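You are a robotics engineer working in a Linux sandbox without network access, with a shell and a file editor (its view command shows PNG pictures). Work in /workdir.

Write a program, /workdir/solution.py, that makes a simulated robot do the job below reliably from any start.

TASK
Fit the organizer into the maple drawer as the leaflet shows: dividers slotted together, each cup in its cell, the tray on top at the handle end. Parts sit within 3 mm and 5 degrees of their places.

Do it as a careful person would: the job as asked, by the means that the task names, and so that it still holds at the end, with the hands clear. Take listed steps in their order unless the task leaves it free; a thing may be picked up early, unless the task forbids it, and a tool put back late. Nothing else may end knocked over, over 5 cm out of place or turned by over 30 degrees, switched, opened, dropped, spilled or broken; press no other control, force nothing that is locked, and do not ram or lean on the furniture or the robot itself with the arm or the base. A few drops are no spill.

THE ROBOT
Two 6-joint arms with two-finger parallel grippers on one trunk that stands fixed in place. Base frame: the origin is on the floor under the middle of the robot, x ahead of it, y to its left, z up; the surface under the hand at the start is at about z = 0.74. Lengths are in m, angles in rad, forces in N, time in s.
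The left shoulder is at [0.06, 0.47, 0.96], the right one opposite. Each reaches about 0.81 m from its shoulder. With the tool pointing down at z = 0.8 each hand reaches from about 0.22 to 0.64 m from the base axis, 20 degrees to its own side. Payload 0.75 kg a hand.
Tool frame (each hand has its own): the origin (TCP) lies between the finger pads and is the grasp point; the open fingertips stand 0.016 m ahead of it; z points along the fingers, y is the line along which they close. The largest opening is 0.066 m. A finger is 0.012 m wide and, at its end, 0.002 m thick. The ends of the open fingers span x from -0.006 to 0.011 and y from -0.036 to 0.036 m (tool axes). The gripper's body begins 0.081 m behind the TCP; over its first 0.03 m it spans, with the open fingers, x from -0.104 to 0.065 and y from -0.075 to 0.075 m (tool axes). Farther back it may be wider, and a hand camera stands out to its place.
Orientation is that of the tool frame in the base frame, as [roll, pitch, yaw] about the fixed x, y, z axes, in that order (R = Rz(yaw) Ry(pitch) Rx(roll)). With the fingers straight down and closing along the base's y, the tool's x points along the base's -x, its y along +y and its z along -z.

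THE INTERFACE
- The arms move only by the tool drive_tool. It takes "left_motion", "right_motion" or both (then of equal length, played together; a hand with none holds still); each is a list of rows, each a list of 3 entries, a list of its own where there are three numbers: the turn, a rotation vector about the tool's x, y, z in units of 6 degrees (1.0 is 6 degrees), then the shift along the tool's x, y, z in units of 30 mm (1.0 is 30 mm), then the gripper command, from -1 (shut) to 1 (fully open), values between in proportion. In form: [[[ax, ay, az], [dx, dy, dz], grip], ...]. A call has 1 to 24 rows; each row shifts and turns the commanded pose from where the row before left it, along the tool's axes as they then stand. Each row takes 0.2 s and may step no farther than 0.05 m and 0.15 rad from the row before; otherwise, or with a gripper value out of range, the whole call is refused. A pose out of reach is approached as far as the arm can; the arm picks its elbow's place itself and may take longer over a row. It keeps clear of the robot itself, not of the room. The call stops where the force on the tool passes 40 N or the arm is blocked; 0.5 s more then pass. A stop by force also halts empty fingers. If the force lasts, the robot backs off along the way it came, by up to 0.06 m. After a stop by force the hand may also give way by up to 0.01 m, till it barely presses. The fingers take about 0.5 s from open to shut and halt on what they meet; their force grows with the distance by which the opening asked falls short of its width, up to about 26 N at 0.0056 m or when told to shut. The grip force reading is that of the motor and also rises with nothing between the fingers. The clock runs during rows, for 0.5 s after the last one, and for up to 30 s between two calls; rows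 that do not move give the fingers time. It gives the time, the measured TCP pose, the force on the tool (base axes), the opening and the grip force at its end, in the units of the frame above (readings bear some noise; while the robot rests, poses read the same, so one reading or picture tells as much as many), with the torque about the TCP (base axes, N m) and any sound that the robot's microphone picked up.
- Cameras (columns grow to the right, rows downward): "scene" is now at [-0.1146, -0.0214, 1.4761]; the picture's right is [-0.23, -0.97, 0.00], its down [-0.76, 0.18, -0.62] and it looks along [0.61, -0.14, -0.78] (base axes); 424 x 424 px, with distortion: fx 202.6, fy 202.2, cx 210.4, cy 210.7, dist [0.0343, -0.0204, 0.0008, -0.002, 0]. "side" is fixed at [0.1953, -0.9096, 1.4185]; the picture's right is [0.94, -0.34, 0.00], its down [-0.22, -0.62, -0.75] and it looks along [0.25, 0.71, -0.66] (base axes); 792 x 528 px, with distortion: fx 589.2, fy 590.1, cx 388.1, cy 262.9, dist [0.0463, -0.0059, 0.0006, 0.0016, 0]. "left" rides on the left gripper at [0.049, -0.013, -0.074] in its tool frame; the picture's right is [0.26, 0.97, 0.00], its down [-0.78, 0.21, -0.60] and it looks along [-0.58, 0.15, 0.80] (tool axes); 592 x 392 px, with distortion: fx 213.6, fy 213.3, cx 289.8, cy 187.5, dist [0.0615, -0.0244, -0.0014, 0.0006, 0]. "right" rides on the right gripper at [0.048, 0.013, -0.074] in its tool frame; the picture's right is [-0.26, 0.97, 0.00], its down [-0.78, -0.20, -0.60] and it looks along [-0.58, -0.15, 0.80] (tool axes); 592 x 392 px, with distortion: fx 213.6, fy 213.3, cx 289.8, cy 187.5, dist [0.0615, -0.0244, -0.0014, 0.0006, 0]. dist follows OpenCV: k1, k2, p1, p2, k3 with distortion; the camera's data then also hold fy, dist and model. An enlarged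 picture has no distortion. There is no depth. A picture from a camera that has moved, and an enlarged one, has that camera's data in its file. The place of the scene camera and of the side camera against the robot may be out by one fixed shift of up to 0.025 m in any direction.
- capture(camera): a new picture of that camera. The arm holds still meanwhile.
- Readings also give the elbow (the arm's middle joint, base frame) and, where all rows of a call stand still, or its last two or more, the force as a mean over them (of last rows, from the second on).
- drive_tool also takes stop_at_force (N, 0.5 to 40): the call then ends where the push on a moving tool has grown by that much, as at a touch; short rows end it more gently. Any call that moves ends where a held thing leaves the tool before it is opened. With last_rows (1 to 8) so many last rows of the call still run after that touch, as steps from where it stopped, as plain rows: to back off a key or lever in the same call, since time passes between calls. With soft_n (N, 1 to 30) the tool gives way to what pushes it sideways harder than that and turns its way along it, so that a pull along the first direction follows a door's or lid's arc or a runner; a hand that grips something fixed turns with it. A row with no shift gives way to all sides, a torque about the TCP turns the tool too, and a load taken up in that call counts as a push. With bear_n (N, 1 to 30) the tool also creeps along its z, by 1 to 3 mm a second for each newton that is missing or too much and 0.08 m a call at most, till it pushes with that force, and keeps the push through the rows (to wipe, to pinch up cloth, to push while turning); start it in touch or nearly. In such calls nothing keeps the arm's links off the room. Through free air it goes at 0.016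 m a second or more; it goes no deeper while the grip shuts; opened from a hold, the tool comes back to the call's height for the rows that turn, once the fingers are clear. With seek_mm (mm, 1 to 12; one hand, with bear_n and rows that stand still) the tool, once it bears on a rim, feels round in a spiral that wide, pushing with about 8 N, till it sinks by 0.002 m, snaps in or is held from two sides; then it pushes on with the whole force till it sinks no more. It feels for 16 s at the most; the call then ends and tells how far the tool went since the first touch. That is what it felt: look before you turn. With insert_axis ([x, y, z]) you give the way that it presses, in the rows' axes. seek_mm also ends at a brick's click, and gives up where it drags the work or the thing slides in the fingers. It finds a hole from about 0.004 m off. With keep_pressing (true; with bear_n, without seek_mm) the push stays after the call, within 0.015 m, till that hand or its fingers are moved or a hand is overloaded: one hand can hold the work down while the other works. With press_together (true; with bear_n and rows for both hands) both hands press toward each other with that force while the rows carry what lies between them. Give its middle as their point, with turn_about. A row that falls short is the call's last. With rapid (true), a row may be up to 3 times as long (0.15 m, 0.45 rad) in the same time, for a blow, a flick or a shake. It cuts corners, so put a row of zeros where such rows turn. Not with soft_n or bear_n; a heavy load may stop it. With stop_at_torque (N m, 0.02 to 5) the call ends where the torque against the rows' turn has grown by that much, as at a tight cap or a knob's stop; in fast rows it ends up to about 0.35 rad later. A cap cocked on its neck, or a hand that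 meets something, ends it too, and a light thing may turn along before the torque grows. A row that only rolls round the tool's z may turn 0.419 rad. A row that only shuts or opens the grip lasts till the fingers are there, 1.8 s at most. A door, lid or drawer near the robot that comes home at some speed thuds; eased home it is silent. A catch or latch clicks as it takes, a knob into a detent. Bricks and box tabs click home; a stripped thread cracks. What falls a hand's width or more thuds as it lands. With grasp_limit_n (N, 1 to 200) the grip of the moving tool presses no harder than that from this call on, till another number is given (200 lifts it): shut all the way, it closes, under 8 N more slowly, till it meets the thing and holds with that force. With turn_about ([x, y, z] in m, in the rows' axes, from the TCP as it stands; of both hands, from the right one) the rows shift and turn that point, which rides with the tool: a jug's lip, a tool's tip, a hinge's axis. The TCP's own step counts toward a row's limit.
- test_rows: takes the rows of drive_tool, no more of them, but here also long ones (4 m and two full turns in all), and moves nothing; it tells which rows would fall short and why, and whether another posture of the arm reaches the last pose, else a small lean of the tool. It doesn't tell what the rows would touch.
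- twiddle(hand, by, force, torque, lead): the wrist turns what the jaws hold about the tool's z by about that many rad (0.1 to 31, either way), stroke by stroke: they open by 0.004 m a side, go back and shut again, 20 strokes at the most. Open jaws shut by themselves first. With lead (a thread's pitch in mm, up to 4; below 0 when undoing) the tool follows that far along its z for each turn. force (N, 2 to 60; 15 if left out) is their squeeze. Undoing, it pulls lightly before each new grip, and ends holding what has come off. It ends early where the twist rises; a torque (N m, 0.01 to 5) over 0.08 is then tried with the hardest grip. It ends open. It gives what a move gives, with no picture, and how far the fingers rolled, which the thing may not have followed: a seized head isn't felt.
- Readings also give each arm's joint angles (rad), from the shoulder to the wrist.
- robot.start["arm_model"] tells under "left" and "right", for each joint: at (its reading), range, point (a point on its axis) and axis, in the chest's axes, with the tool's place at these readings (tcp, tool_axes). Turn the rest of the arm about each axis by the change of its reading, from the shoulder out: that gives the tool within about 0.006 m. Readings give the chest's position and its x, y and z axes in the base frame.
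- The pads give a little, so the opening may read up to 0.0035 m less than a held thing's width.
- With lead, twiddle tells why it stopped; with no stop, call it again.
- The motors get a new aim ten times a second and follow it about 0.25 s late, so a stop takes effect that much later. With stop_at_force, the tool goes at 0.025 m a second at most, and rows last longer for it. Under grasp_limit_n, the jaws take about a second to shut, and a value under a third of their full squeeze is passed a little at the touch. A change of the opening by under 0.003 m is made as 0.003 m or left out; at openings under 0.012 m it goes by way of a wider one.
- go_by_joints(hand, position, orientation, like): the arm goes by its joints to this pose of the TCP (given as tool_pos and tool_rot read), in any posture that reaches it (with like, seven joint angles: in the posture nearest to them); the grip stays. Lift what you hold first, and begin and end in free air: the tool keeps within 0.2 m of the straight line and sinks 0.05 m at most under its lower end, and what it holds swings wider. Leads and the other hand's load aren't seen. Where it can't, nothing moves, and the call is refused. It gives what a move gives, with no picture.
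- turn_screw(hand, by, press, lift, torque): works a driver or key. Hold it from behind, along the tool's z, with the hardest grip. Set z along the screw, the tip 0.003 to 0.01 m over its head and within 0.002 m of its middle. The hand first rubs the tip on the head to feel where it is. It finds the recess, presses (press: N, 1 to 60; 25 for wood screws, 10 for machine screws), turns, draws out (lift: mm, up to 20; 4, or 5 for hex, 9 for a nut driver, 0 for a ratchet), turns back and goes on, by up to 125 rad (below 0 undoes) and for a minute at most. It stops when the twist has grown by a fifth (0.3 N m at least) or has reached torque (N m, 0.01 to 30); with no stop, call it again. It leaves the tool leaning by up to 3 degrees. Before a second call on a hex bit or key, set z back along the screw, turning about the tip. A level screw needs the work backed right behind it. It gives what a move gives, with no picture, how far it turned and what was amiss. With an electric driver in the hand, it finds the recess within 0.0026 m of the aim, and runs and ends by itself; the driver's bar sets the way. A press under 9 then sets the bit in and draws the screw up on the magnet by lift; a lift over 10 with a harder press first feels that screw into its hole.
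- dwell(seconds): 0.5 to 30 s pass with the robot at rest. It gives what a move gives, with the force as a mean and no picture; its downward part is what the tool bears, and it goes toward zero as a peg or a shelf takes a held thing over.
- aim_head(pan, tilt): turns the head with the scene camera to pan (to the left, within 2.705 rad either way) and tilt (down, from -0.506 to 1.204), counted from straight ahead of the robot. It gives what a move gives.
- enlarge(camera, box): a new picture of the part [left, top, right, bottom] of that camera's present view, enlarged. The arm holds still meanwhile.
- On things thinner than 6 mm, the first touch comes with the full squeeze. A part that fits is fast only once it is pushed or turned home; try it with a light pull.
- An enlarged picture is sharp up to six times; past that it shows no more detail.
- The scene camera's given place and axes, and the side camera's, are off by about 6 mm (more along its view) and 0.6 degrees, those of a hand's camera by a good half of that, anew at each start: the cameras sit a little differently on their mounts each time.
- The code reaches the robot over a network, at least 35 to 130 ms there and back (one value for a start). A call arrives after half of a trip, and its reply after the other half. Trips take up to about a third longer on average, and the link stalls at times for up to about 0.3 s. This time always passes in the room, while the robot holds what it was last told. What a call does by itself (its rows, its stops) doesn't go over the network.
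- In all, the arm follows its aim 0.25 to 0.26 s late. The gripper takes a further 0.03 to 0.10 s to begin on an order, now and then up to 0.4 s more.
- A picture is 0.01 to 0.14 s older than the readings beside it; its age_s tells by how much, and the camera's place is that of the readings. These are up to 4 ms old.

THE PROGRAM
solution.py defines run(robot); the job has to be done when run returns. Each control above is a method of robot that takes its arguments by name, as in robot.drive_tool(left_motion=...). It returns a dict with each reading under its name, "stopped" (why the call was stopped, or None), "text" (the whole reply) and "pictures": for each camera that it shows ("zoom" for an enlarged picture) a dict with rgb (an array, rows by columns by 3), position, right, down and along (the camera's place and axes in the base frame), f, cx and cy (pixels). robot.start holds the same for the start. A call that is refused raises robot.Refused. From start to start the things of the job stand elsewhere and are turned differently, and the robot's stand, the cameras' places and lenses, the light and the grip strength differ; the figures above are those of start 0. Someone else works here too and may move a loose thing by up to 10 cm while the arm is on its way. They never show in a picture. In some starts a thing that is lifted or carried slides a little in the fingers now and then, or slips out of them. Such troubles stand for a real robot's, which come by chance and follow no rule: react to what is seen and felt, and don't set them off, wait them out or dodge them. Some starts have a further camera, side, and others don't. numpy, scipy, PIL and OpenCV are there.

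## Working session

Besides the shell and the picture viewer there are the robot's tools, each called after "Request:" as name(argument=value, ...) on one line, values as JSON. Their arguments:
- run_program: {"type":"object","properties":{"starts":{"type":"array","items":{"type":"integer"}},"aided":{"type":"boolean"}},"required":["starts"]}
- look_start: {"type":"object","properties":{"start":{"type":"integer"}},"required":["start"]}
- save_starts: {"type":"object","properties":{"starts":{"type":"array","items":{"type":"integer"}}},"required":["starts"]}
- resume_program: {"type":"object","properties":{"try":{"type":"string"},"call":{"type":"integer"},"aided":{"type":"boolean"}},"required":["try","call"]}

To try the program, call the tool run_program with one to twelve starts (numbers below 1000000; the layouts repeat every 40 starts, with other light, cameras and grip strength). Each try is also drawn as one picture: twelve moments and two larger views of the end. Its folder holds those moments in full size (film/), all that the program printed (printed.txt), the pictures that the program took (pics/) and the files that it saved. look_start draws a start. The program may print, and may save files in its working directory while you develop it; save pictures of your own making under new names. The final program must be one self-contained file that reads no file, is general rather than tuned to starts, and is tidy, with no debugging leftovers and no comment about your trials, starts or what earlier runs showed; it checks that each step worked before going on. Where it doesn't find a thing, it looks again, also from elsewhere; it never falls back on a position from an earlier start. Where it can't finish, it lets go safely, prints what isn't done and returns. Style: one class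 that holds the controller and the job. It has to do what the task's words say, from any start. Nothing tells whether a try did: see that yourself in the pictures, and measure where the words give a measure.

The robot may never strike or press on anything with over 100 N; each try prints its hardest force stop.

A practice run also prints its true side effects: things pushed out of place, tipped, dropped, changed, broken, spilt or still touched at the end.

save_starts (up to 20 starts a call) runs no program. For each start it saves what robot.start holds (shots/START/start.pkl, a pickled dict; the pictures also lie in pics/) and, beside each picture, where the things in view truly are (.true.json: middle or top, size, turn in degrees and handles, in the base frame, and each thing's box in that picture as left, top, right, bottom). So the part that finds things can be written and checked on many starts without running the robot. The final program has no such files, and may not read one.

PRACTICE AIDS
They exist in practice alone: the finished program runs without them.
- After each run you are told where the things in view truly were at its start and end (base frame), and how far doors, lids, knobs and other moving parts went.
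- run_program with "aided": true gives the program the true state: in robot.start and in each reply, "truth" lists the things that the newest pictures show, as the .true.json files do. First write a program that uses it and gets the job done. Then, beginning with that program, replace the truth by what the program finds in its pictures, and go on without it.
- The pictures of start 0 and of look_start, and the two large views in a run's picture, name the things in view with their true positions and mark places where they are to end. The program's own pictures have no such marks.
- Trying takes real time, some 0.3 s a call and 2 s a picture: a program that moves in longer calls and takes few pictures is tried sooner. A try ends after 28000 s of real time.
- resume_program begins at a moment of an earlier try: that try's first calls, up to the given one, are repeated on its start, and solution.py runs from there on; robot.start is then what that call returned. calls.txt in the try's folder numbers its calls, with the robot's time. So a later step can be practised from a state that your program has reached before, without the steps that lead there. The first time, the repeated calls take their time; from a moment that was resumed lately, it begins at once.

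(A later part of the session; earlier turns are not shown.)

```bash
cd /workdir && cat src/d_robot.py
```

```text
# ---------------------------------------------------------------- the robot at work

# A joint stops short of its aim, and droops, by about this much (rad); the second row is per metre of reach.
FRICTION = np.array([[5.0, 2.0, 7.5, 2.3, 2.0, 6.5], [0, 27.0, 0, 0, 0, 0]]) * 1e-3
DROOP = np.array([[0, 0, 6.0, 0, 0, 0], [0, 50.0, 0, 0, 0, 0]]) * 1e-3
JOINT_ERROR = np.array([0.03, 0.025, 0.035, 0.06, 0.05, 0.04])
PLAY = spread(0.4, 0.17)
EMPTY = 1.2 * MM
BACK_OFF = frame((0, 0, -0.06))
CARRY = 0.125  # heights over the table
LINER_TOP = 0.048
HAND_OVER_COST, RELAY_COST = 3.0, 5.0
DRAG = frame((-0.033, 0, 0))
TRIES = 8
WATCH_FROM = {"left": (0.34, 0.32, 1.10), "right": (0.34, -0.46, 1.10)}
TABLE_MIDDLE = (0.5, -0.08, TABLE_Z)


class Fitter:
    """Estimates where everything is, drives the arms, and does the job.

    A step that doesn't work out raises RuntimeError; `work` then tries again from what it sees."""

    def __init__(self, robot):
        self.robot = robot
        start = robot.start
        self.lens = start["pictures"]
        self.kind = {"drawer": "drawer", "rack": "rack", **{name: kind for name, (kind, _) in PLAN.items()}}
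        self.grasps = {kind: make_grasps(kind) for kind in SHAPES if kind != "rack"}
        self.chain = {hand: make_chain(start["arm_model"][hand], np.array(start["chest position"])) for hand in HANDS}
        self.angles, self.width, self.grip, self.aim, self.trim, self.doubt = {}, {}, {}, {}, {}, {}
        self.opening = dict.fromkeys(HANDS, FULL_OPENING)
        self.note(start)
        nodes = ["scene camera", *self.kind] + [hand + part for hand in HANDS for part in ("", " joints", " camera")]
        self.slot = {name: slice(6 * k, 6 * k + 6) for k, name in enumerate(nodes)}
        self.covariance = np.zeros((6 * len(nodes),) * 2)
        self.parent, self.local, self.slack, self.mount = {}, {}, {}, {}
        for hand in HANDS:
            self.slack[hand], self.trim[hand], self.doubt[hand] = np.zeros(6), np.zeros((2, 6)), np.eye(18) * 0.003 ** 2
            self.reckon_aim(hand)
            self.mount[hand] = inv(forward(self.chain[hand], self.angles[hand])) @ camera_pose(self.lens[hand])
            self.set(hand, hand + " joints", self.pose(hand + " joints"), PLAY)
            self.set(hand + " camera", hand, self.pose(hand) @ self.mount[hand], spread(2.5, 0.25))
            self.covariance[self.slot[hand + " joints"], self.slot[hand + " joints"]] = np.diag(JOINT_ERROR ** 2)
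        self.lost = {"drawer", "rack", "white cup", "blue cup", "tray"}
        for name in self.lost:
            self.set(name, None, frame(TABLE_MIDDLE), np.zeros(6))
        for name, slot in zip(PLAN, (21, 63, -63, -21)):
            self.set(name, "rack", self.pose("rack") @ flat(0, slot * MM, 6 * MM), spread([2, 0.4, 0.2], [1.2, 0.1, 0.3]))
        self.keep_out = [block((-1, 2), (-2, 2), (0, TABLE_Z - 2 * MM)), block((-1, 0.185), (-2, 2), (0, 0.84))]
        self.eyes, self.focus, self.attempt, self.dragged = ["scene"], TABLE_MIDDLE, 0, False

    # ------------------------------------------------------------ the estimate: a tree of poses

    def pose(self, name):
        if name is None:
            return np.eye(4)
        if name.endswith(" joints"):
            hand = name.split()[0]
            return forward(self.chain[hand], self.angles[hand] + self.slack[hand])
        return self.pose(self.parent[name]) @ self.local[name]

    def influence(self, name):
        """How the errors of the state move a node, as twists about the base frame's origin."""
        if name is None:
            return np.zeros((6, len(self.covariance)))
        result = self.influence(self.parent.get(name))
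        if name.endswith(" joints"):
            hand = name.split()[0]
            result[:, self.slot[name]] = screws(self.chain[hand], self.angles[hand] + self.slack[hand])
        else:
            result[:, self.slot[name]] = adjoint(self.pose(name))
        return result

    def set(self, name, parent, pose, deviations, about=None):
        """Starts a node afresh at a pose, riding on a parent."""
        self.parent[name], self.local[name] = parent, inv(self.pose(parent)) @ pose
        self.covariance[self.slot[name]] = self.covariance[:, self.slot[name]] = 0
        self.loosen(name, deviations, about)

    def loosen(self, name, deviations, about=None):
        """Allows that a node has moved, along and about the axes of the given pose or its own."""
        root = np.diag(deviations) if about is None else adjoint(inv(self.pose(name)) @ about) * deviations
        self.covariance[self.slot[name], self.slot[name]] += root @ root.T

    def correct(self, change):
        for name, slot in self.slot.items():
            if name in self.local:
                self.local[name] = self.local[name] @ nudge(np.eye(4), change[slot])
            elif name.endswith(" joints"):
                self.slack[name.split()[0]] += change[slot]

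    def estimate(self):
        return deepcopy({key: vars(self)[key] for key in ("parent", "local", "slack", "covariance")})

    def restore(self, estimate):
        vars(self).update(deepcopy(estimate))

    def forget(self, name):
        self.set(name, None, self.pose(name), np.zeros(6))
        self.lost.add(name)

    def known(self, *but):
        return [name for name in self.kind if name not in but and not {name, self.parent[name]} & self.lost]

    def riders(self, parent):
        return [name for name in PLAN if self.parent[name] == parent]

    def bodies(self, names):
        return [(SHAPES[self.kind[name]], self.pose(name)) for name in names]

    def corners(self, *names):
        return np.vstack([apply(pose, shape.corners) for shape, pose in self.bodies(names)])

    def overlap(self, name, poses):
        """How deep a thing would reach into the table or into the other things, at one pose or at each of several."""
        shape, skin = SHAPES[self.kind[name]], 2.5 * MM
        core = (shape.points - skin * shape.faces.sum(1))[::3]
        return skin - distance(apply(poses, core), self.keep_out[:1] + self.bodies(self.known(name)), skin).min(-1)

    def possible(self, name):
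        return name not in self.lost or self.overlap(name, self.pose(name)) < 3.5 * MM

    # ------------------------------------------------------------ looking

    def whole_view(self, camera):
        lens = self.lens[camera]
        return Record(pose=self.pose(camera + " camera"), f=lens["f"], centre=np.array([lens["cx"], lens["cy"]]),
                      size=np.array(lens["rgb"].shape[1::-1]))

    def shoot(self, camera, box=None):
        """A picture, or an enlarged part of one."""
        if box is None:
            picture = self.robot.capture(camera=camera)["pictures"][camera]
        else:
            picture = self.robot.enlarge(camera=camera, box=np.round(box).astype(int).tolist())["pictures"]["zoom"]
        if camera in HANDS:
            self.angles[camera] = inverse(self.chain[camera], camera_pose(picture) @ inv(self.mount[camera]))
        return picture

    def close_ups(self, points):
        """Pictures enlarged to the given points, from every camera that faces them."""
        pictures = {}
        for camera in self.eyes:
            whole = self.whole_view(camera)
            pixels = project(whole, points)[0].clip(0, whole.size)
            if np.ptp(pixels, axis=0).min() > 4:
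                half = np.clip(((np.ptp(pixels, axis=0) + 12) / whole.size).max(), 1 / 6, 1) * whole.size / 2
                middle = np.clip((pixels.min(0) + pixels.max(0)) / 2, half, whole.size - half)
                pictures[camera] = self.shoot(camera, np.r_[middle - half, middle + half])
        return pictures

    def panorama(self):
        """The whole work area, enlarged."""
        whole = self.whole_view("scene")
        middles = project(whole, [(0.5, y, TABLE_Z + 0.02) for y in (0.3, -0.08, -0.45)])[0].round().clip(64, whole.size - 64)
        return stitch([self.shoot("scene", np.r_[middle - 64, middle + 64]) for middle in middles])

    def view(self, camera, picture):
        """The picture, seen from where the camera truly is, with the robot's own parts struck out."""
        view = make_view(picture)
        view.pose = self.pose(camera + " camera")
        ball = 0.045 * np.vstack([np.eye(3), -np.eye(3)])
        for hand in HANDS:
            pieces = [apply(self.pose(hand), piece) for piece in gripper(hand, self.width[hand])]
            if hand == camera:
                pieces = pieces[:2 * len(FINGER)]
            else:
                pieces += [(limb[:, None] + ball).reshape(-1, 3) for limb in np.split(limbs(self.chain[hand], self.angles[hand]), 2)]
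            for piece in pieces:
                pixels, depth = project(view, piece)
                if (depth > 0.008).any():
                    hull = cv2.convexHull(pixels[depth > 0.008].clip(-9000, 9000).astype(np.int32))
                    cv2.fillConvexPoly(view.free, hull, 0)
                    cv2.polylines(view.free, [hull], True, 0, 1 + int(2 * MM * view.f / max(depth.max(), 0.1)))
        return view

    def measure(self, views, names, reach):
        """Corrects the estimate by the views of some cameras, and gives the match."""
        for last in (False, False, True):
            for camera, view in views.items():
                view.pose = self.pose(camera + " camera")
            slope = np.vstack([adjoint(frame(-self.pose(name)[:3, 3])) @ (self.influence(name) - self.influence(camera + " camera"))
                               for camera in views for name in names])
            values, vectors = np.linalg.eigh(slope @ self.covariance @ slope.T)
            gain = self.covariance @ slope.T @ vectors[:, values > 1e-10] / np.sqrt(values[values > 1e-10])
            root = (slope @ gain).reshape(len(views), len(names), 6, -1)
            found = fit(list(views.values()), self.bodies([*names, *self.known(*names)]), root, reach)
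            if found is None:
                return Record(merit=0, share=np.zeros(root.shape[:2]), count=np.zeros(root.shape[:2]))
            self.correct(gain @ found.state)
            if last or np.abs(root @ found.state / spread(12, 1.5)).max() < 1:
                self.covariance -= gain @ (np.eye(gain.shape[1]) - np.linalg.inv(found.information)) @ gain.T
                self.covariance = (self.covariance + self.covariance.T) / 2
                return found
            reach = 3

    def weigh(self, pictures, names, guesses, reach=40):
        """Tries guesses about the first of these things on pictures, and keeps the first that no later one clearly beats.

        Gives for each thing the share of its edges that the pictures show."""
        views = {camera: self.view(camera, picture) for camera, picture in pictures.items()}
        start, best = self.estimate(), None
        for jostled in (False, True):
            for guess in guesses:
                self.restore(start)
                guess()
                if jostled:
                    self.loosen("drawer", spread([6, 6, 0], [0, 0, 1.5]))
                    for hand in HANDS:
                        self.loosen(hand, spread(2, 0.7))
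                found = self.measure(views, names, reach)
                found.merit -= 200 * (not self.possible(names[0]))
                if best is None or found.merit > best.merit + 0.01 * abs(best.merit) + 5:
                    best, best.estimate = found, self.estimate()
            if "drawer" in self.lost or not ((best.share < SURE) & (best.count > 50) & (np.array(names) == "drawer")).any():
                break
        self.restore(best.estimate)
        if self.kind[names[0]] in DIVIDERS:
            self.orient(names[0], views)
        weights = np.minimum(best.count, 50)
        return dict(zip(names, (best.share * weights).sum(0) / (weights.sum(0) + 2)))

    def orient(self, name, views):
        """A divider's outline is the same either way round and either way up; only its slots tell which it is."""
        poses, votes = self.pose(name) @ HALF_TURNS, np.array([4.0, 0, 0, 0])
        for camera, view in views.items():
            view.pose = self.pose(camera + " camera")
            votes += [slots_shown(view, (SHAPES[self.kind[name]], pose), self.bodies(self.known(name))) for pose in poses]
        if votes.argmax():
            self.set(name, self.parent[name], poses[votes.argmax()], spread(3, 2))
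            if name not in self.lost:
                raise RuntimeError(f"the {name} is the other way round")

    def look(self, names, guesses):
        return self.weigh(self.close_ups(self.corners(*names)), names, guesses)

    # ------------------------------------------------------------ moving

    def note(self, reply):
        for hand in HANDS:
            turn = Rotation.from_euler("xyz", reply[hand + "_tool_rot"]).as_matrix()
            self.angles[hand] = inverse(self.chain[hand], frame(reply[hand + "_tool_pos"], turn))
            self.width[hand] = reply[hand + "_grip_width"]

    def joints(self, hand, poses):
        """The joint readings at which the tool is truly at these poses."""
        return inverse(self.chain[hand], poses @ inv(self.local[hand])) - self.slack[hand]

    def command(self, hand, postures, ways):
        """The poses to command so that joints which come these ways (-1 to 1) stop in these postures."""
        points = limbs(self.chain[hand], postures)
        reach = np.linalg.norm(points[..., -1, :2] - points[..., 0, :2], axis=-1, keepdims=True)
        droop, friction = (table[0] + reach * table[1] + trim for table, trim in zip((DROOP, FRICTION), self.trim[hand]))
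        return forward(self.chain[hand], postures - droop + ways * np.maximum(friction, 0))

    def reckon_aim(self, hand):
        """Takes the commanded pose, which no reading gives, to be about where the arm rests."""
        self.aim[hand] = self.command(hand, self.angles[hand], 0)
        root = adjoint(frame(self.aim[hand][:3, 3])) * spread(6, 1)
        self.doubt[hand][:6] = self.doubt[hand][:, :6] = 0
        self.doubt[hand][:6, :6] = root @ root.T

    def learn(self, hand, goal, way, travel):
        """Corrects the reckoned aim, the droop and the friction by how far from its goal the arm has stopped."""
        doubt = self.doubt[hand]
        doubt += np.diag(np.repeat([0, 0.003, 0.0012], 6) ** 2) * (0.05 + min(travel / 0.5, 1))
        slope = np.c_[np.linalg.pinv(screws(self.chain[hand], goal)), np.eye(6), -np.diag(way)]
        noise = np.diag((0.0025 + 0.02 * (1 - np.abs(way))) ** 2)
        gain = doubt @ slope.T @ np.linalg.inv(slope @ doubt @ slope.T + noise)
        change = (gain @ (self.angles[hand] - goal)).reshape(3, 6)
        doubt -= gain @ slope @ doubt
        self.aim[hand] = nudge(np.eye(4), change[0]) @ self.aim[hand]
        self.trim[hand] += change[1:]

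    def drive(self, hand, aims):
        """Plays commanded poses as rows."""
        rows, before = [], self.angles[hand]
        for aim in aims:
            step = offset(np.eye(4), inv(self.aim[hand]) @ aim)
            count = int(max(np.linalg.norm(step[:3]) / 0.045, np.linalg.norm(step[3:]) / 0.14)) + 1
            for k in range(count):
                shift = rot(-step[3:] * k / count) @ step[:3] / count
                rows.append([(step[3:] / count / (6 * DEG)).tolist(), (shift / 0.03).tolist(), 2 * self.opening[hand] / FULL_OPENING - 1])
            self.aim[hand] = aim
        for first in range(0, len(rows), 24):
            reply = self.robot.drive_tool(**{hand + "_motion": rows[first:first + 24]})
            self.note(reply)
            trouble = reply["stopped"] or ("out of reach" in reply["text"] and "the arm fell short")
            if trouble:
                self.reckon_aim(hand)
                break
        # The part of the arm's error that the joint offsets don't explain changes as the arm moves.
        kept, slot = np.exp(-0.03 - np.abs(self.angles[hand] - before).max() / 0.3), self.slot[hand]
        self.local[hand] = nudge(np.eye(4), kept * offset(np.eye(4), self.local[hand]))
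        self.covariance[slot] *= kept
        self.covariance[:, slot] *= kept
        self.loosen(hand, PLAY * np.sqrt(1 - kept ** 2))
        for name in PLAN:
            if self.parent[name] in HANDS and self.width[self.parent[name]] < self.grip[self.parent[name]].width / 3:
                self.forget(name)
                trouble = "it slipped out of the fingers"
        if trouble:
            raise RuntimeError(trouble)

    def follow(self, hand, postures, free=True):
        """Leads the joints through postures, one to a row; learns from the result if nothing is touched."""
        steps = np.diff(np.vstack([self.angles[hand], postures]), axis=0)
        travel = np.abs(steps).max(1, keepdims=True) + 1e-9
        ways = np.clip(steps / travel * travel.sum() / 1.2e-3, -1, 1)
        aims = self.command(hand, postures, ways)
        self.drive(hand, [*aims, aims[-1], aims[-1]])
        if free:
            moved = np.abs(steps[-3:].sum(0)) > 1.2e-3
            self.learn(hand, postures[-1], ways[-1] * moved, travel.sum())
        else:
            self.loosen("drawer", spread([1.2, 1.2, 0], [0, 0, 0.3]))

    def move(self, hand, goal, speed=0.07, free=True):
        """Takes the tool straight to a pose."""
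        start = self.pose(hand)
        twist = offset(start, goal)
        count = int(max(np.linalg.norm(twist[:3]), 0.2 * np.linalg.norm(twist[3:])) / speed / 0.2) + 2
        self.follow(hand, self.joints(hand, np.array([nudge(start, twist * share) for share in eased(count)])), free)

    def steer(self, hand, goal, points, tolerance, tries=5):
        """Moves till points that ride with the tool are within a tolerance (mm, level and upright) of where the goal has them."""
        points = apply(inv(self.pose(hand)), points)
        for _ in range(tries):
            miss = (apply(goal, points) - apply(self.pose(hand), points)) / MM
            if np.linalg.norm(miss / np.repeat(tolerance, (2, 1)), axis=1).max() < 1:
                break
            self.move(hand, goal)

    def jaws(self, hand, opening):
        if opening != self.opening[hand]:
            self.opening[hand] = opening
            self.drive(hand, [self.aim[hand]] * 2)

    def obstacles(self, *but):
        return self.keep_out + self.bodies(self.known(*but))

    def cloud(self, hand):
        """Points on the gripper and on what it holds, in the tool's frame."""
        parts = [apply(self.local[name], SHAPES[self.kind[name]].points[::8]) for name in self.riders(hand)]
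        return np.vstack([gripper_points(hand, self.width[hand])[0], *parts])

    def clearance(self, hand, postures):
        """The least distance of the arm from everything else in each posture, up to 3 cm."""
        other = PARTNER[hand]
        points = apply(forward(self.chain[hand], postures + self.slack[hand]), self.cloud(hand))
        gap = distance(points, self.obstacles(*self.riders(hand))).min(-1)
        for theirs, room in ((apply(self.pose(other), self.cloud(other)), 0.0), (limbs(self.chain[other], self.angles[other]), 0.06)):
            tree = cKDTree(theirs)
            for mine, own in ((points, 0.0), (limbs(self.chain[hand], postures), 0.06)):
                gap = np.minimum(gap, tree.query(mine, distance_upper_bound=0.03 + room + own)[0].min(-1) - room - own)
        return gap

    def travel(self, hand, goal):
        """Goes to a posture by a way that keeps clear of everything."""
        start, chain, shares = self.angles[hand], self.chain[hand], np.linspace(0, 1, 25)
        ends = self.clearance(hand, np.array([start, goal]))
        need = np.minimum(0.025, np.interp(shares, [0, 0.15, 0.85, 1], [ends[0] - MM, 0.025, 0.025, ends[1] - MM]))
        random = np.random.default_rng(0)
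        routes = [np.linspace(start, goal, 4)]
        # Detours go upward or toward the robot, either all along the way or before and after it.
        for size, way, lead in product(np.linspace(0.04, 0.33, 30), ((-0.3, 0, 1), (-1, 0, 0.3)), (1 / 3, 0)):
            twist = size * (np.r_[way, 0, 0, 0] + random.normal(size=6) * spread(300, 50))
            pulls = [inverse(chain, nudge(forward(chain, start + share * (goal - start)), twist)) for share in (lead, 1 - lead)]
            routes.append(np.array([start, *pulls, goal]))
        best = -np.inf, None
        for route in routes:
            path = curve(route, shares)
            if np.isfinite(strain(chain, path[3:-3])).all():
                best = max(best, ((self.clearance(hand, path) - need).min(), route), key=lambda entry: entry[0])
                if best[0] >= 0:
                    break
        if best[0] < -0.018:
            raise RuntimeError("no free way for the arm")
        length = np.abs(np.diff(curve(best[1], shares), axis=0) * [1.3, 1.3, 1.3, 1, 1, 0.7]).max(1).sum()
        self.follow(hand, curve(best[1], eased(int(length / (0.085 if self.riders(hand) else 0.11)) + 3)))

    def retire(self, hand):
        """Takes a hand away from the work, to where its camera watches the point of interest."""
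        rolls = np.linspace(-1.5, 1.5, 7)
        poses = np.array([pointing(WATCH_FROM[hand], self.focus, roll) for roll in rolls]) @ frame(axes=rot([0, 0.22, 0]))
        postures = inverse(self.chain[hand], poses)
        posture = postures[np.argmin(strain(self.chain[hand], postures) + 0.1 * rolls ** 2)]
        if np.abs(self.angles[hand] - posture).max() > 0.12:
            if self.riders(hand):
                self.lift(hand)
            elif self.pose(hand)[2, 3] < TABLE_Z + CARRY or self.clearance(hand, self.angles[hand][None])[0] < 0.02:
                self.move(hand, self.pose(hand) @ BACK_OFF)
            self.travel(hand, posture)
        if not self.riders(hand):
            self.jaws(hand, FULL_OPENING)

    def attend(self, point, hands=HANDS):
        self.focus = point
        for hand in hands:
            self.retire(hand)

    def lift(self, hand):
        """Raises what a hand holds clear of everything on the table, or as far as the arm reaches."""
        for rise in np.arange(TABLE_Z + CARRY - self.corners(*self.riders(hand))[:, 2].min(), 0.01, -0.01):
            goal = lifted(self.pose(hand), rise)
            if self.joints(hand, goal)[2] > BENT - 0.1:
                self.move(hand, goal)
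                break
```

```bash
cd /workdir && cat src/a_geom.py src/b_wsearch.py
```

```text
"""Fit the organizer into the maple drawer: dividers, cups, then the tray.

The parts are known by their drawings. Their edges are matched in the pictures,
and one Kalman filter keeps their poses together with the errors of the cameras
and of the arms' joints. Every step is planned on that estimate and then checked.
"""
from collections import Counter
from contextlib import suppress
from copy import deepcopy
from functools import cache, partial
from itertools import product
from types import SimpleNamespace as Record

import cv2
import numpy as np
from scipy.spatial import cKDTree
from scipy.spatial.transform import Rotation

MM = 1e-3
DEG = np.pi / 180
UP = np.array([0.0, 0.0, 1.0])
HANDS = ("left", "right")
PARTNER = dict(zip(HANDS, HANDS[::-1]))
TABLE_Z = 0.74
WORK_AREA = np.array([(0.22, 0.82), (-0.76, 0.58)])


# ---------------------------------------------------------------- rigid motions

def rot(vector):
    return Rotation.from_rotvec(vector).as_matrix()


def rotvec(matrix):
    return Rotation.from_matrix(matrix).as_rotvec()


def frame(position=(0, 0, 0), axes=np.eye(3)):
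    pose = np.eye(4)
    pose[:3, :3], pose[:3, 3] = axes, position
    return pose


def flat(x, y, z, yaw=0.0):
    return frame((x, y, z), rot(UP * yaw))


def inv(pose):
    return frame(-pose[:3, :3].T @ pose[:3, 3], pose[:3, :3].T)


def apply(pose, points):
    """Points carried by a pose, or by each of a stack of poses."""
    shift = pose[:3, 3] if pose.ndim == 2 else pose[..., None, :3, 3]
    return np.asarray(points) @ np.swapaxes(pose[..., :3, :3], -1, -2) + shift


def nudge(pose, twist):
    """The pose shifted, and turned about its own origin, in base axes."""
    return frame(pose[:3, 3] + twist[:3], rot(twist[3:]) @ pose[:3, :3])


def offset(start, end):
    """The twist that nudges one pose onto another."""
    return np.r_[end[:3, 3] - start[:3, 3], rotvec(end[:3, :3] @ start[:3, :3].T)]


def lifted(pose, height):
    return frame(UP * height) @ pose


def levelled(pose):
    return flat(*pose[:3, 3], np.arctan2(pose[1, 0], pose[0, 0]))


def adjoint(pose):
    """Carries a twist from the pose's own frame to the base frame."""
    axes = pose[:3, :3]
    return np.block([[axes, np.cross(pose[:3, 3], axes.T).T], [np.zeros((3, 3)), axes]])


def spread(shift, turn):
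    """Six standard deviations from millimetres and degrees."""
    return np.r_[np.ones(3) * shift * MM, np.ones(3) * turn * DEG]


def eased(count):
    """Shares of a way, one for each of so many rows, with a soft start and end."""
    share = np.arange(1, count + 1) / count
    return share - 0.7 * np.sin(2 * np.pi * share) / (2 * np.pi)


def curve(controls, shares):
    """Points on the cubic Bezier curve with these four control points."""
    power = np.arange(4)
    return ([1, 3, 3, 1] * shares[:, None] ** power * (1 - shares[:, None]) ** power[::-1]) @ controls


# ---------------------------------------------------------------- the parts' drawings (mm)

TABLE, MAPLE, WALNUT, WHITE, BLUE = range(5)
# Brightness, yellowness and blueness of each material's side and top, against the table's.
LOOKS = np.array([
    [[0.0, 0.0, 0.0], [0.0, 0.0, 0.0]],
    [[-0.15, 0.09, -0.19], [0.45, 0.08, 0.0]],
    [[-1.0, -0.02, 0.05], [-0.2, -0.04, 0.09]],
    [[0.15, 0.02, 0.33], [0.7, 0.03, 0.23]],
    [[-0.6, 0.0, 1.37], [-0.05, 0.01, 1.02]]])
LOOK_SPREAD = np.array([0.45, 0.07, 0.3])
# The bounds within which a material's look lies.
TINTS = {
    MAPLE: ([-0.8, 0.04, -0.5], [1.5, 0.25, 0.15]),
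    WALNUT: ([-2.5, -0.2, -0.3], [-0.15, -0.02, 0.35]),
    WHITE: ([-0.35, -0.04, 0.12], [1.5, 0.08, 0.6]),
    BLUE: ([-2.0, -0.08, 0.55], [0.6, 0.09, 3.0])}


def solid(boxes, filleted=False):
    """A shape made of boxes (x, y and z spans, material, radii of the x, y and z edges). Filleted hollows show no edge."""
    spans = np.array([box[:3] for box in boxes], float) * MM
    low, high = spans.min(2), spans.max(2)
    edges = []
    for lo, hi, box in zip(low, high, boxes):
        for a, one, two in product(range(3), (-1, 1), (-1, 1)):
            along, b, c = np.roll(np.eye(3), -a, 0)
            b, c = b * one, c * two
            corner = np.where(b + c > 0, hi, lo) * (1 - along)
            points = corner + np.arange(lo[a] + 1.5 * MM, hi[a] - 1.4 * MM, MM)[:, None] * along
            probes = points[:, None, None] + 0.2 * MM * np.array([b + c, b - c, c - b, -b - c])[:, None]
            filled = ((probes > low) & (probes < high)).all(3).any(2).sum(1)
            trim = max(box[4][:a] + box[4][a + 1:]) * MM
            keep = np.isin(filled, 1 if filleted else (1, 3)) & (points[:, a] > low[:, a].min() + trim) & (points[:, a] < high[:, a].max() - trim)
            rest = np.tile(np.r_[along, b, c, len(edges)], (len(points), 1))
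            edges.append(np.c_[points, rest, (filled == 1) * box[4][a] * MM][keep])
    edges = np.vstack(edges)
    return Record(low=low, high=high, material=np.array([box[3] for box in boxes]), boxes=boxes,
                  points=edges[:, :3], along=edges[:, 3:6], faces=edges[:, 6:12].reshape(-1, 2, 3),
                  edge=edges[:, 12].astype(int), taper=np.zeros((len(edges), 3)), radius=edges[:, 13],
                  corners=np.array(list(product(*zip(low.min(0), high.max(0))))))


def slotted(half, slots):
    """The spans that slots of 7 mm leave of a length."""
    ends = [-half] + [slot + side for slot in slots for side in (-3.5, 3.5)] + [half]
    return list(zip(ends[::2], ends[1::2]))


def tub(a, b, height, wall, floor, draft, material, radii):
    """An open box whose sides stand in by `draft` at the foot."""
    boxes = [((wall - a, a - wall), (wall - b, b - wall), (0, floor))]
    for s in (-1, 1):
        boxes += [((-a, a), (s * b, s * (b - wall)), (0, height)),
                  ((s * a, s * (a - wall)), (wall - b, b - wall), (0, height))]
    shape = solid([(*box, material, radii) for box in boxes], filleted=draft > 0)
    shape.taper = draft * (1 - shape.points[:, 2:] / (height * MM)) / [a, b, np.inf]
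    return shape


def drawer_shape():
    boxes = [((-154, 154), (-104, 104), (0, 8))]
    for s in (-1, 1):
        boxes += [((-162, 162), (104 * s, 112 * s), (0, 71.5)), ((154 * s, 162 * s), (-104, 104), (0, 71.5))]
        boxes += [(x, (99.8 * s, 104 * s), (8, 48)) for x in slotted(154, CROSS_SLOTS)]
        boxes += [((149.8 * s, 154 * s), y, (8, 48)) for y in slotted(99.8, LONG_SLOTS)]
    front = [((-180.5, -162), (-125, 125), (0, 100), WHITE, (2.2, 2.2, 2.2)), ((-217, -205), (-60, 60), (45.5, 57.5), WHITE, (6, 6, 6))]
    return solid([(*box, MAPLE, EASED) for box in boxes] + front)


def divider_shape(half, slots, whole, notched):
    boxes = [((-half, half), (-3, 3), whole)] + [(x, (-3, 3), notched) for x in slotted(half, slots)]
    return solid([(*box, WALNUT, EASED) for box in boxes])


def rack_shape():
    boxes = [((-150, 150), (-85, 85), (0, 6))]
    boxes += [((64 * s, 76 * s), y, (6, 20)) for s in (-1, 1) for y in slotted(85, RACK_SLOTS)]
    return solid([(*box, MAPLE, EASED) for box in boxes])


EASED = (0.6, 0.6, 0.6)
LONG_SLOTS, CROSS_SLOTS, RACK_SLOTS = (-35, 35), (20, 85), (-63, -21, 21, 63)
SHAPES = {
    "drawer": drawer_shape(),
    "rack": rack_shape(),
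    "long": divider_shape(153.5, CROSS_SLOTS, (0, 20), (20, 40)),
    "cross": divider_shape(103.5, LONG_SLOTS, (20, 40), (0, 20)),
    "white": tub(28, 28, 60, 3, 2.5, 2, WHITE, (1, 1, 6)),
    "blue": tub(28, 28, 60, 3, 2.5, 2, BLUE, (1, 1, 6)),
    "tray": tub(28, 103, 22, 4, 4.5, 0, WALNUT, (1.3, 1.3, 2))}


def overhead(view, known, material, among, grid=3 * MM):
    """The changes of colour and of a material's tint, by direction, as they would be seen looking straight down.

    The known bodies are struck out; for a search among them, only their edges."""
    eye, axes = view.pose[:3, 3], np.array([[0, -1, 0], [-1, 0, 0], [0, 0, -1.0]])
    (near, far), (right, left) = WORK_AREA + [-0.3, 0.4]
    above = Record(pose=frame(eye, axes), f=(eye[2] - TABLE_Z) / grid, centre=np.array([left - eye[1], far - eye[0]]) / grid)
    above.free = np.ones((int((far - near) / grid), int((left - right) / grid)), np.uint8)
    pixels = np.dstack(np.indices(above.free.shape)[::-1])
    ground = eye + np.dstack([(pixels - above.centre) / above.f, above.free]) * (eye[2] - TABLE_Z) @ axes
    source = project(view, ground)[0]
    free = cv2.erode(sample(view.free * (view.rgb.max(2) > 0), source), np.ones((5, 5)))
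    look = sample(cv2.GaussianBlur(view.look, (0, 0), 0.6), source)
    table = (free > 0) & (np.abs(ground[..., :2] - WORK_AREA.mean(1)) < 0.4 * np.ptp(WORK_AREA, axis=1)).all(2)
    look -= np.median(look[table], 0) if table.any() else 0
    tint = cv2.inRange(look, *map(np.array, TINTS[material])) / 255
    look = cv2.GaussianBlur(np.dstack([look / LOOK_SPREAD, tint]).astype(np.float32), (0, 0), 0.7)
    for shape, pose in known:
        edges = project(above, apply(pose, shape.points))[0].round().astype(np.int32)
        if among:
            cv2.polylines(free, np.stack([edges, edges], 1), False, 0, 2)
        else:
            cv2.fillConvexPoly(free, cv2.convexHull(edges), 0)
    steps = [1.5 * np.array([np.cos(turn), np.sin(turn)]) for turn in np.arange(16) * np.pi / 8]
    above.changes = np.array([sample(look, pixels + step) - sample(look, pixels - step) for step in steps]) * free[..., None]
    above.changes[..., :3] /= np.sqrt((above.changes[..., :3] ** 2).sum(3, keepdims=True) + 0.15)
    above.material = material
    return above


def scan(view, group, area, turns, reach=30):
    """Scores and level poses, within an area, at which a group of bodies that stand together may be."""
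    windows = np.lib.stride_tricks.sliding_window_view(view.changes, (2 * reach + 1,) * 2, (1, 2))
    height = np.mean([apply(pose, shape.corners)[:, 2].max() for shape, pose in group])
    grid = (view.pose[2, 3] - TABLE_Z - 0.7 * height) / view.f
    span = 2 * reach * grid
    cells = [(low + high + span * np.arange(1 - count, count, 2)) / 2 for low, high in area for count in [np.ceil((high - low) / span)]]
    found = []
    for x, y, yaws in product(*cells, np.array_split(turns, max(int(np.ptp(turns) / 0.35), 1))):
        middle = flat(x, y, TABLE_Z, yaws.mean())
        e = join([outline(view, [(shape, middle @ pose) for shape, pose in group], k, 3, clean=False) for k in range(len(group))])
        e = pick(e, slice(None, None, len(e.point) // 130 + 1))
        change = e.change / LOOK_SPREAD
        change /= np.sqrt((change ** 2).sum(1, keepdims=True) + 0.25)
        change = np.c_[change, np.diff((e.sides == view.material).astype(int))].astype(np.float32)
        for yaw in yaws if len(change) else ():
            u, v = np.round(project(view, apply(flat(x, y, TABLE_Z, yaw) @ inv(middle), e.point))[0].T).astype(int) - reach
            way = np.round((np.arctan2(*e.normal.T[::-1]) - yaw + yaws.mean()) * 8 / np.pi).astype(int) % 16
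            score = np.tensordot(change, windows[way, v.clip(0, windows.shape[1] - 1), u.clip(0, windows.shape[2] - 1)], 2)
            row, column = np.unravel_index(score.argmax(), score.shape)
            found.append((score.max() / len(change), flat(x - (row - reach) * grid, y - (column - reach) * grid, TABLE_Z, yaw)))
    return found


def spots(found, count=4, each=5):
    """The best of scored poses, without near repeats, in bunches by their place."""
    bunches = []
    for score, pose in sorted(found, key=lambda entry: -entry[0])[:150]:
        bunch = next((bunch for bunch in bunches if np.linalg.norm(bunch.poses[0][:3, 3] - pose[:3, 3]) < 0.06), None)
        if bunch is None:
            bunches.append(Record(score=score, poses=[pose]))
        elif score > 0.75 * bunch.score and all(np.abs(offset(pose, other) / spread(20, 15)).max() > 1 for other in bunch.poses):
            bunch.poses.append(pose)
    return [bunch.poses[:each] for bunch in bunches[:count]]
```

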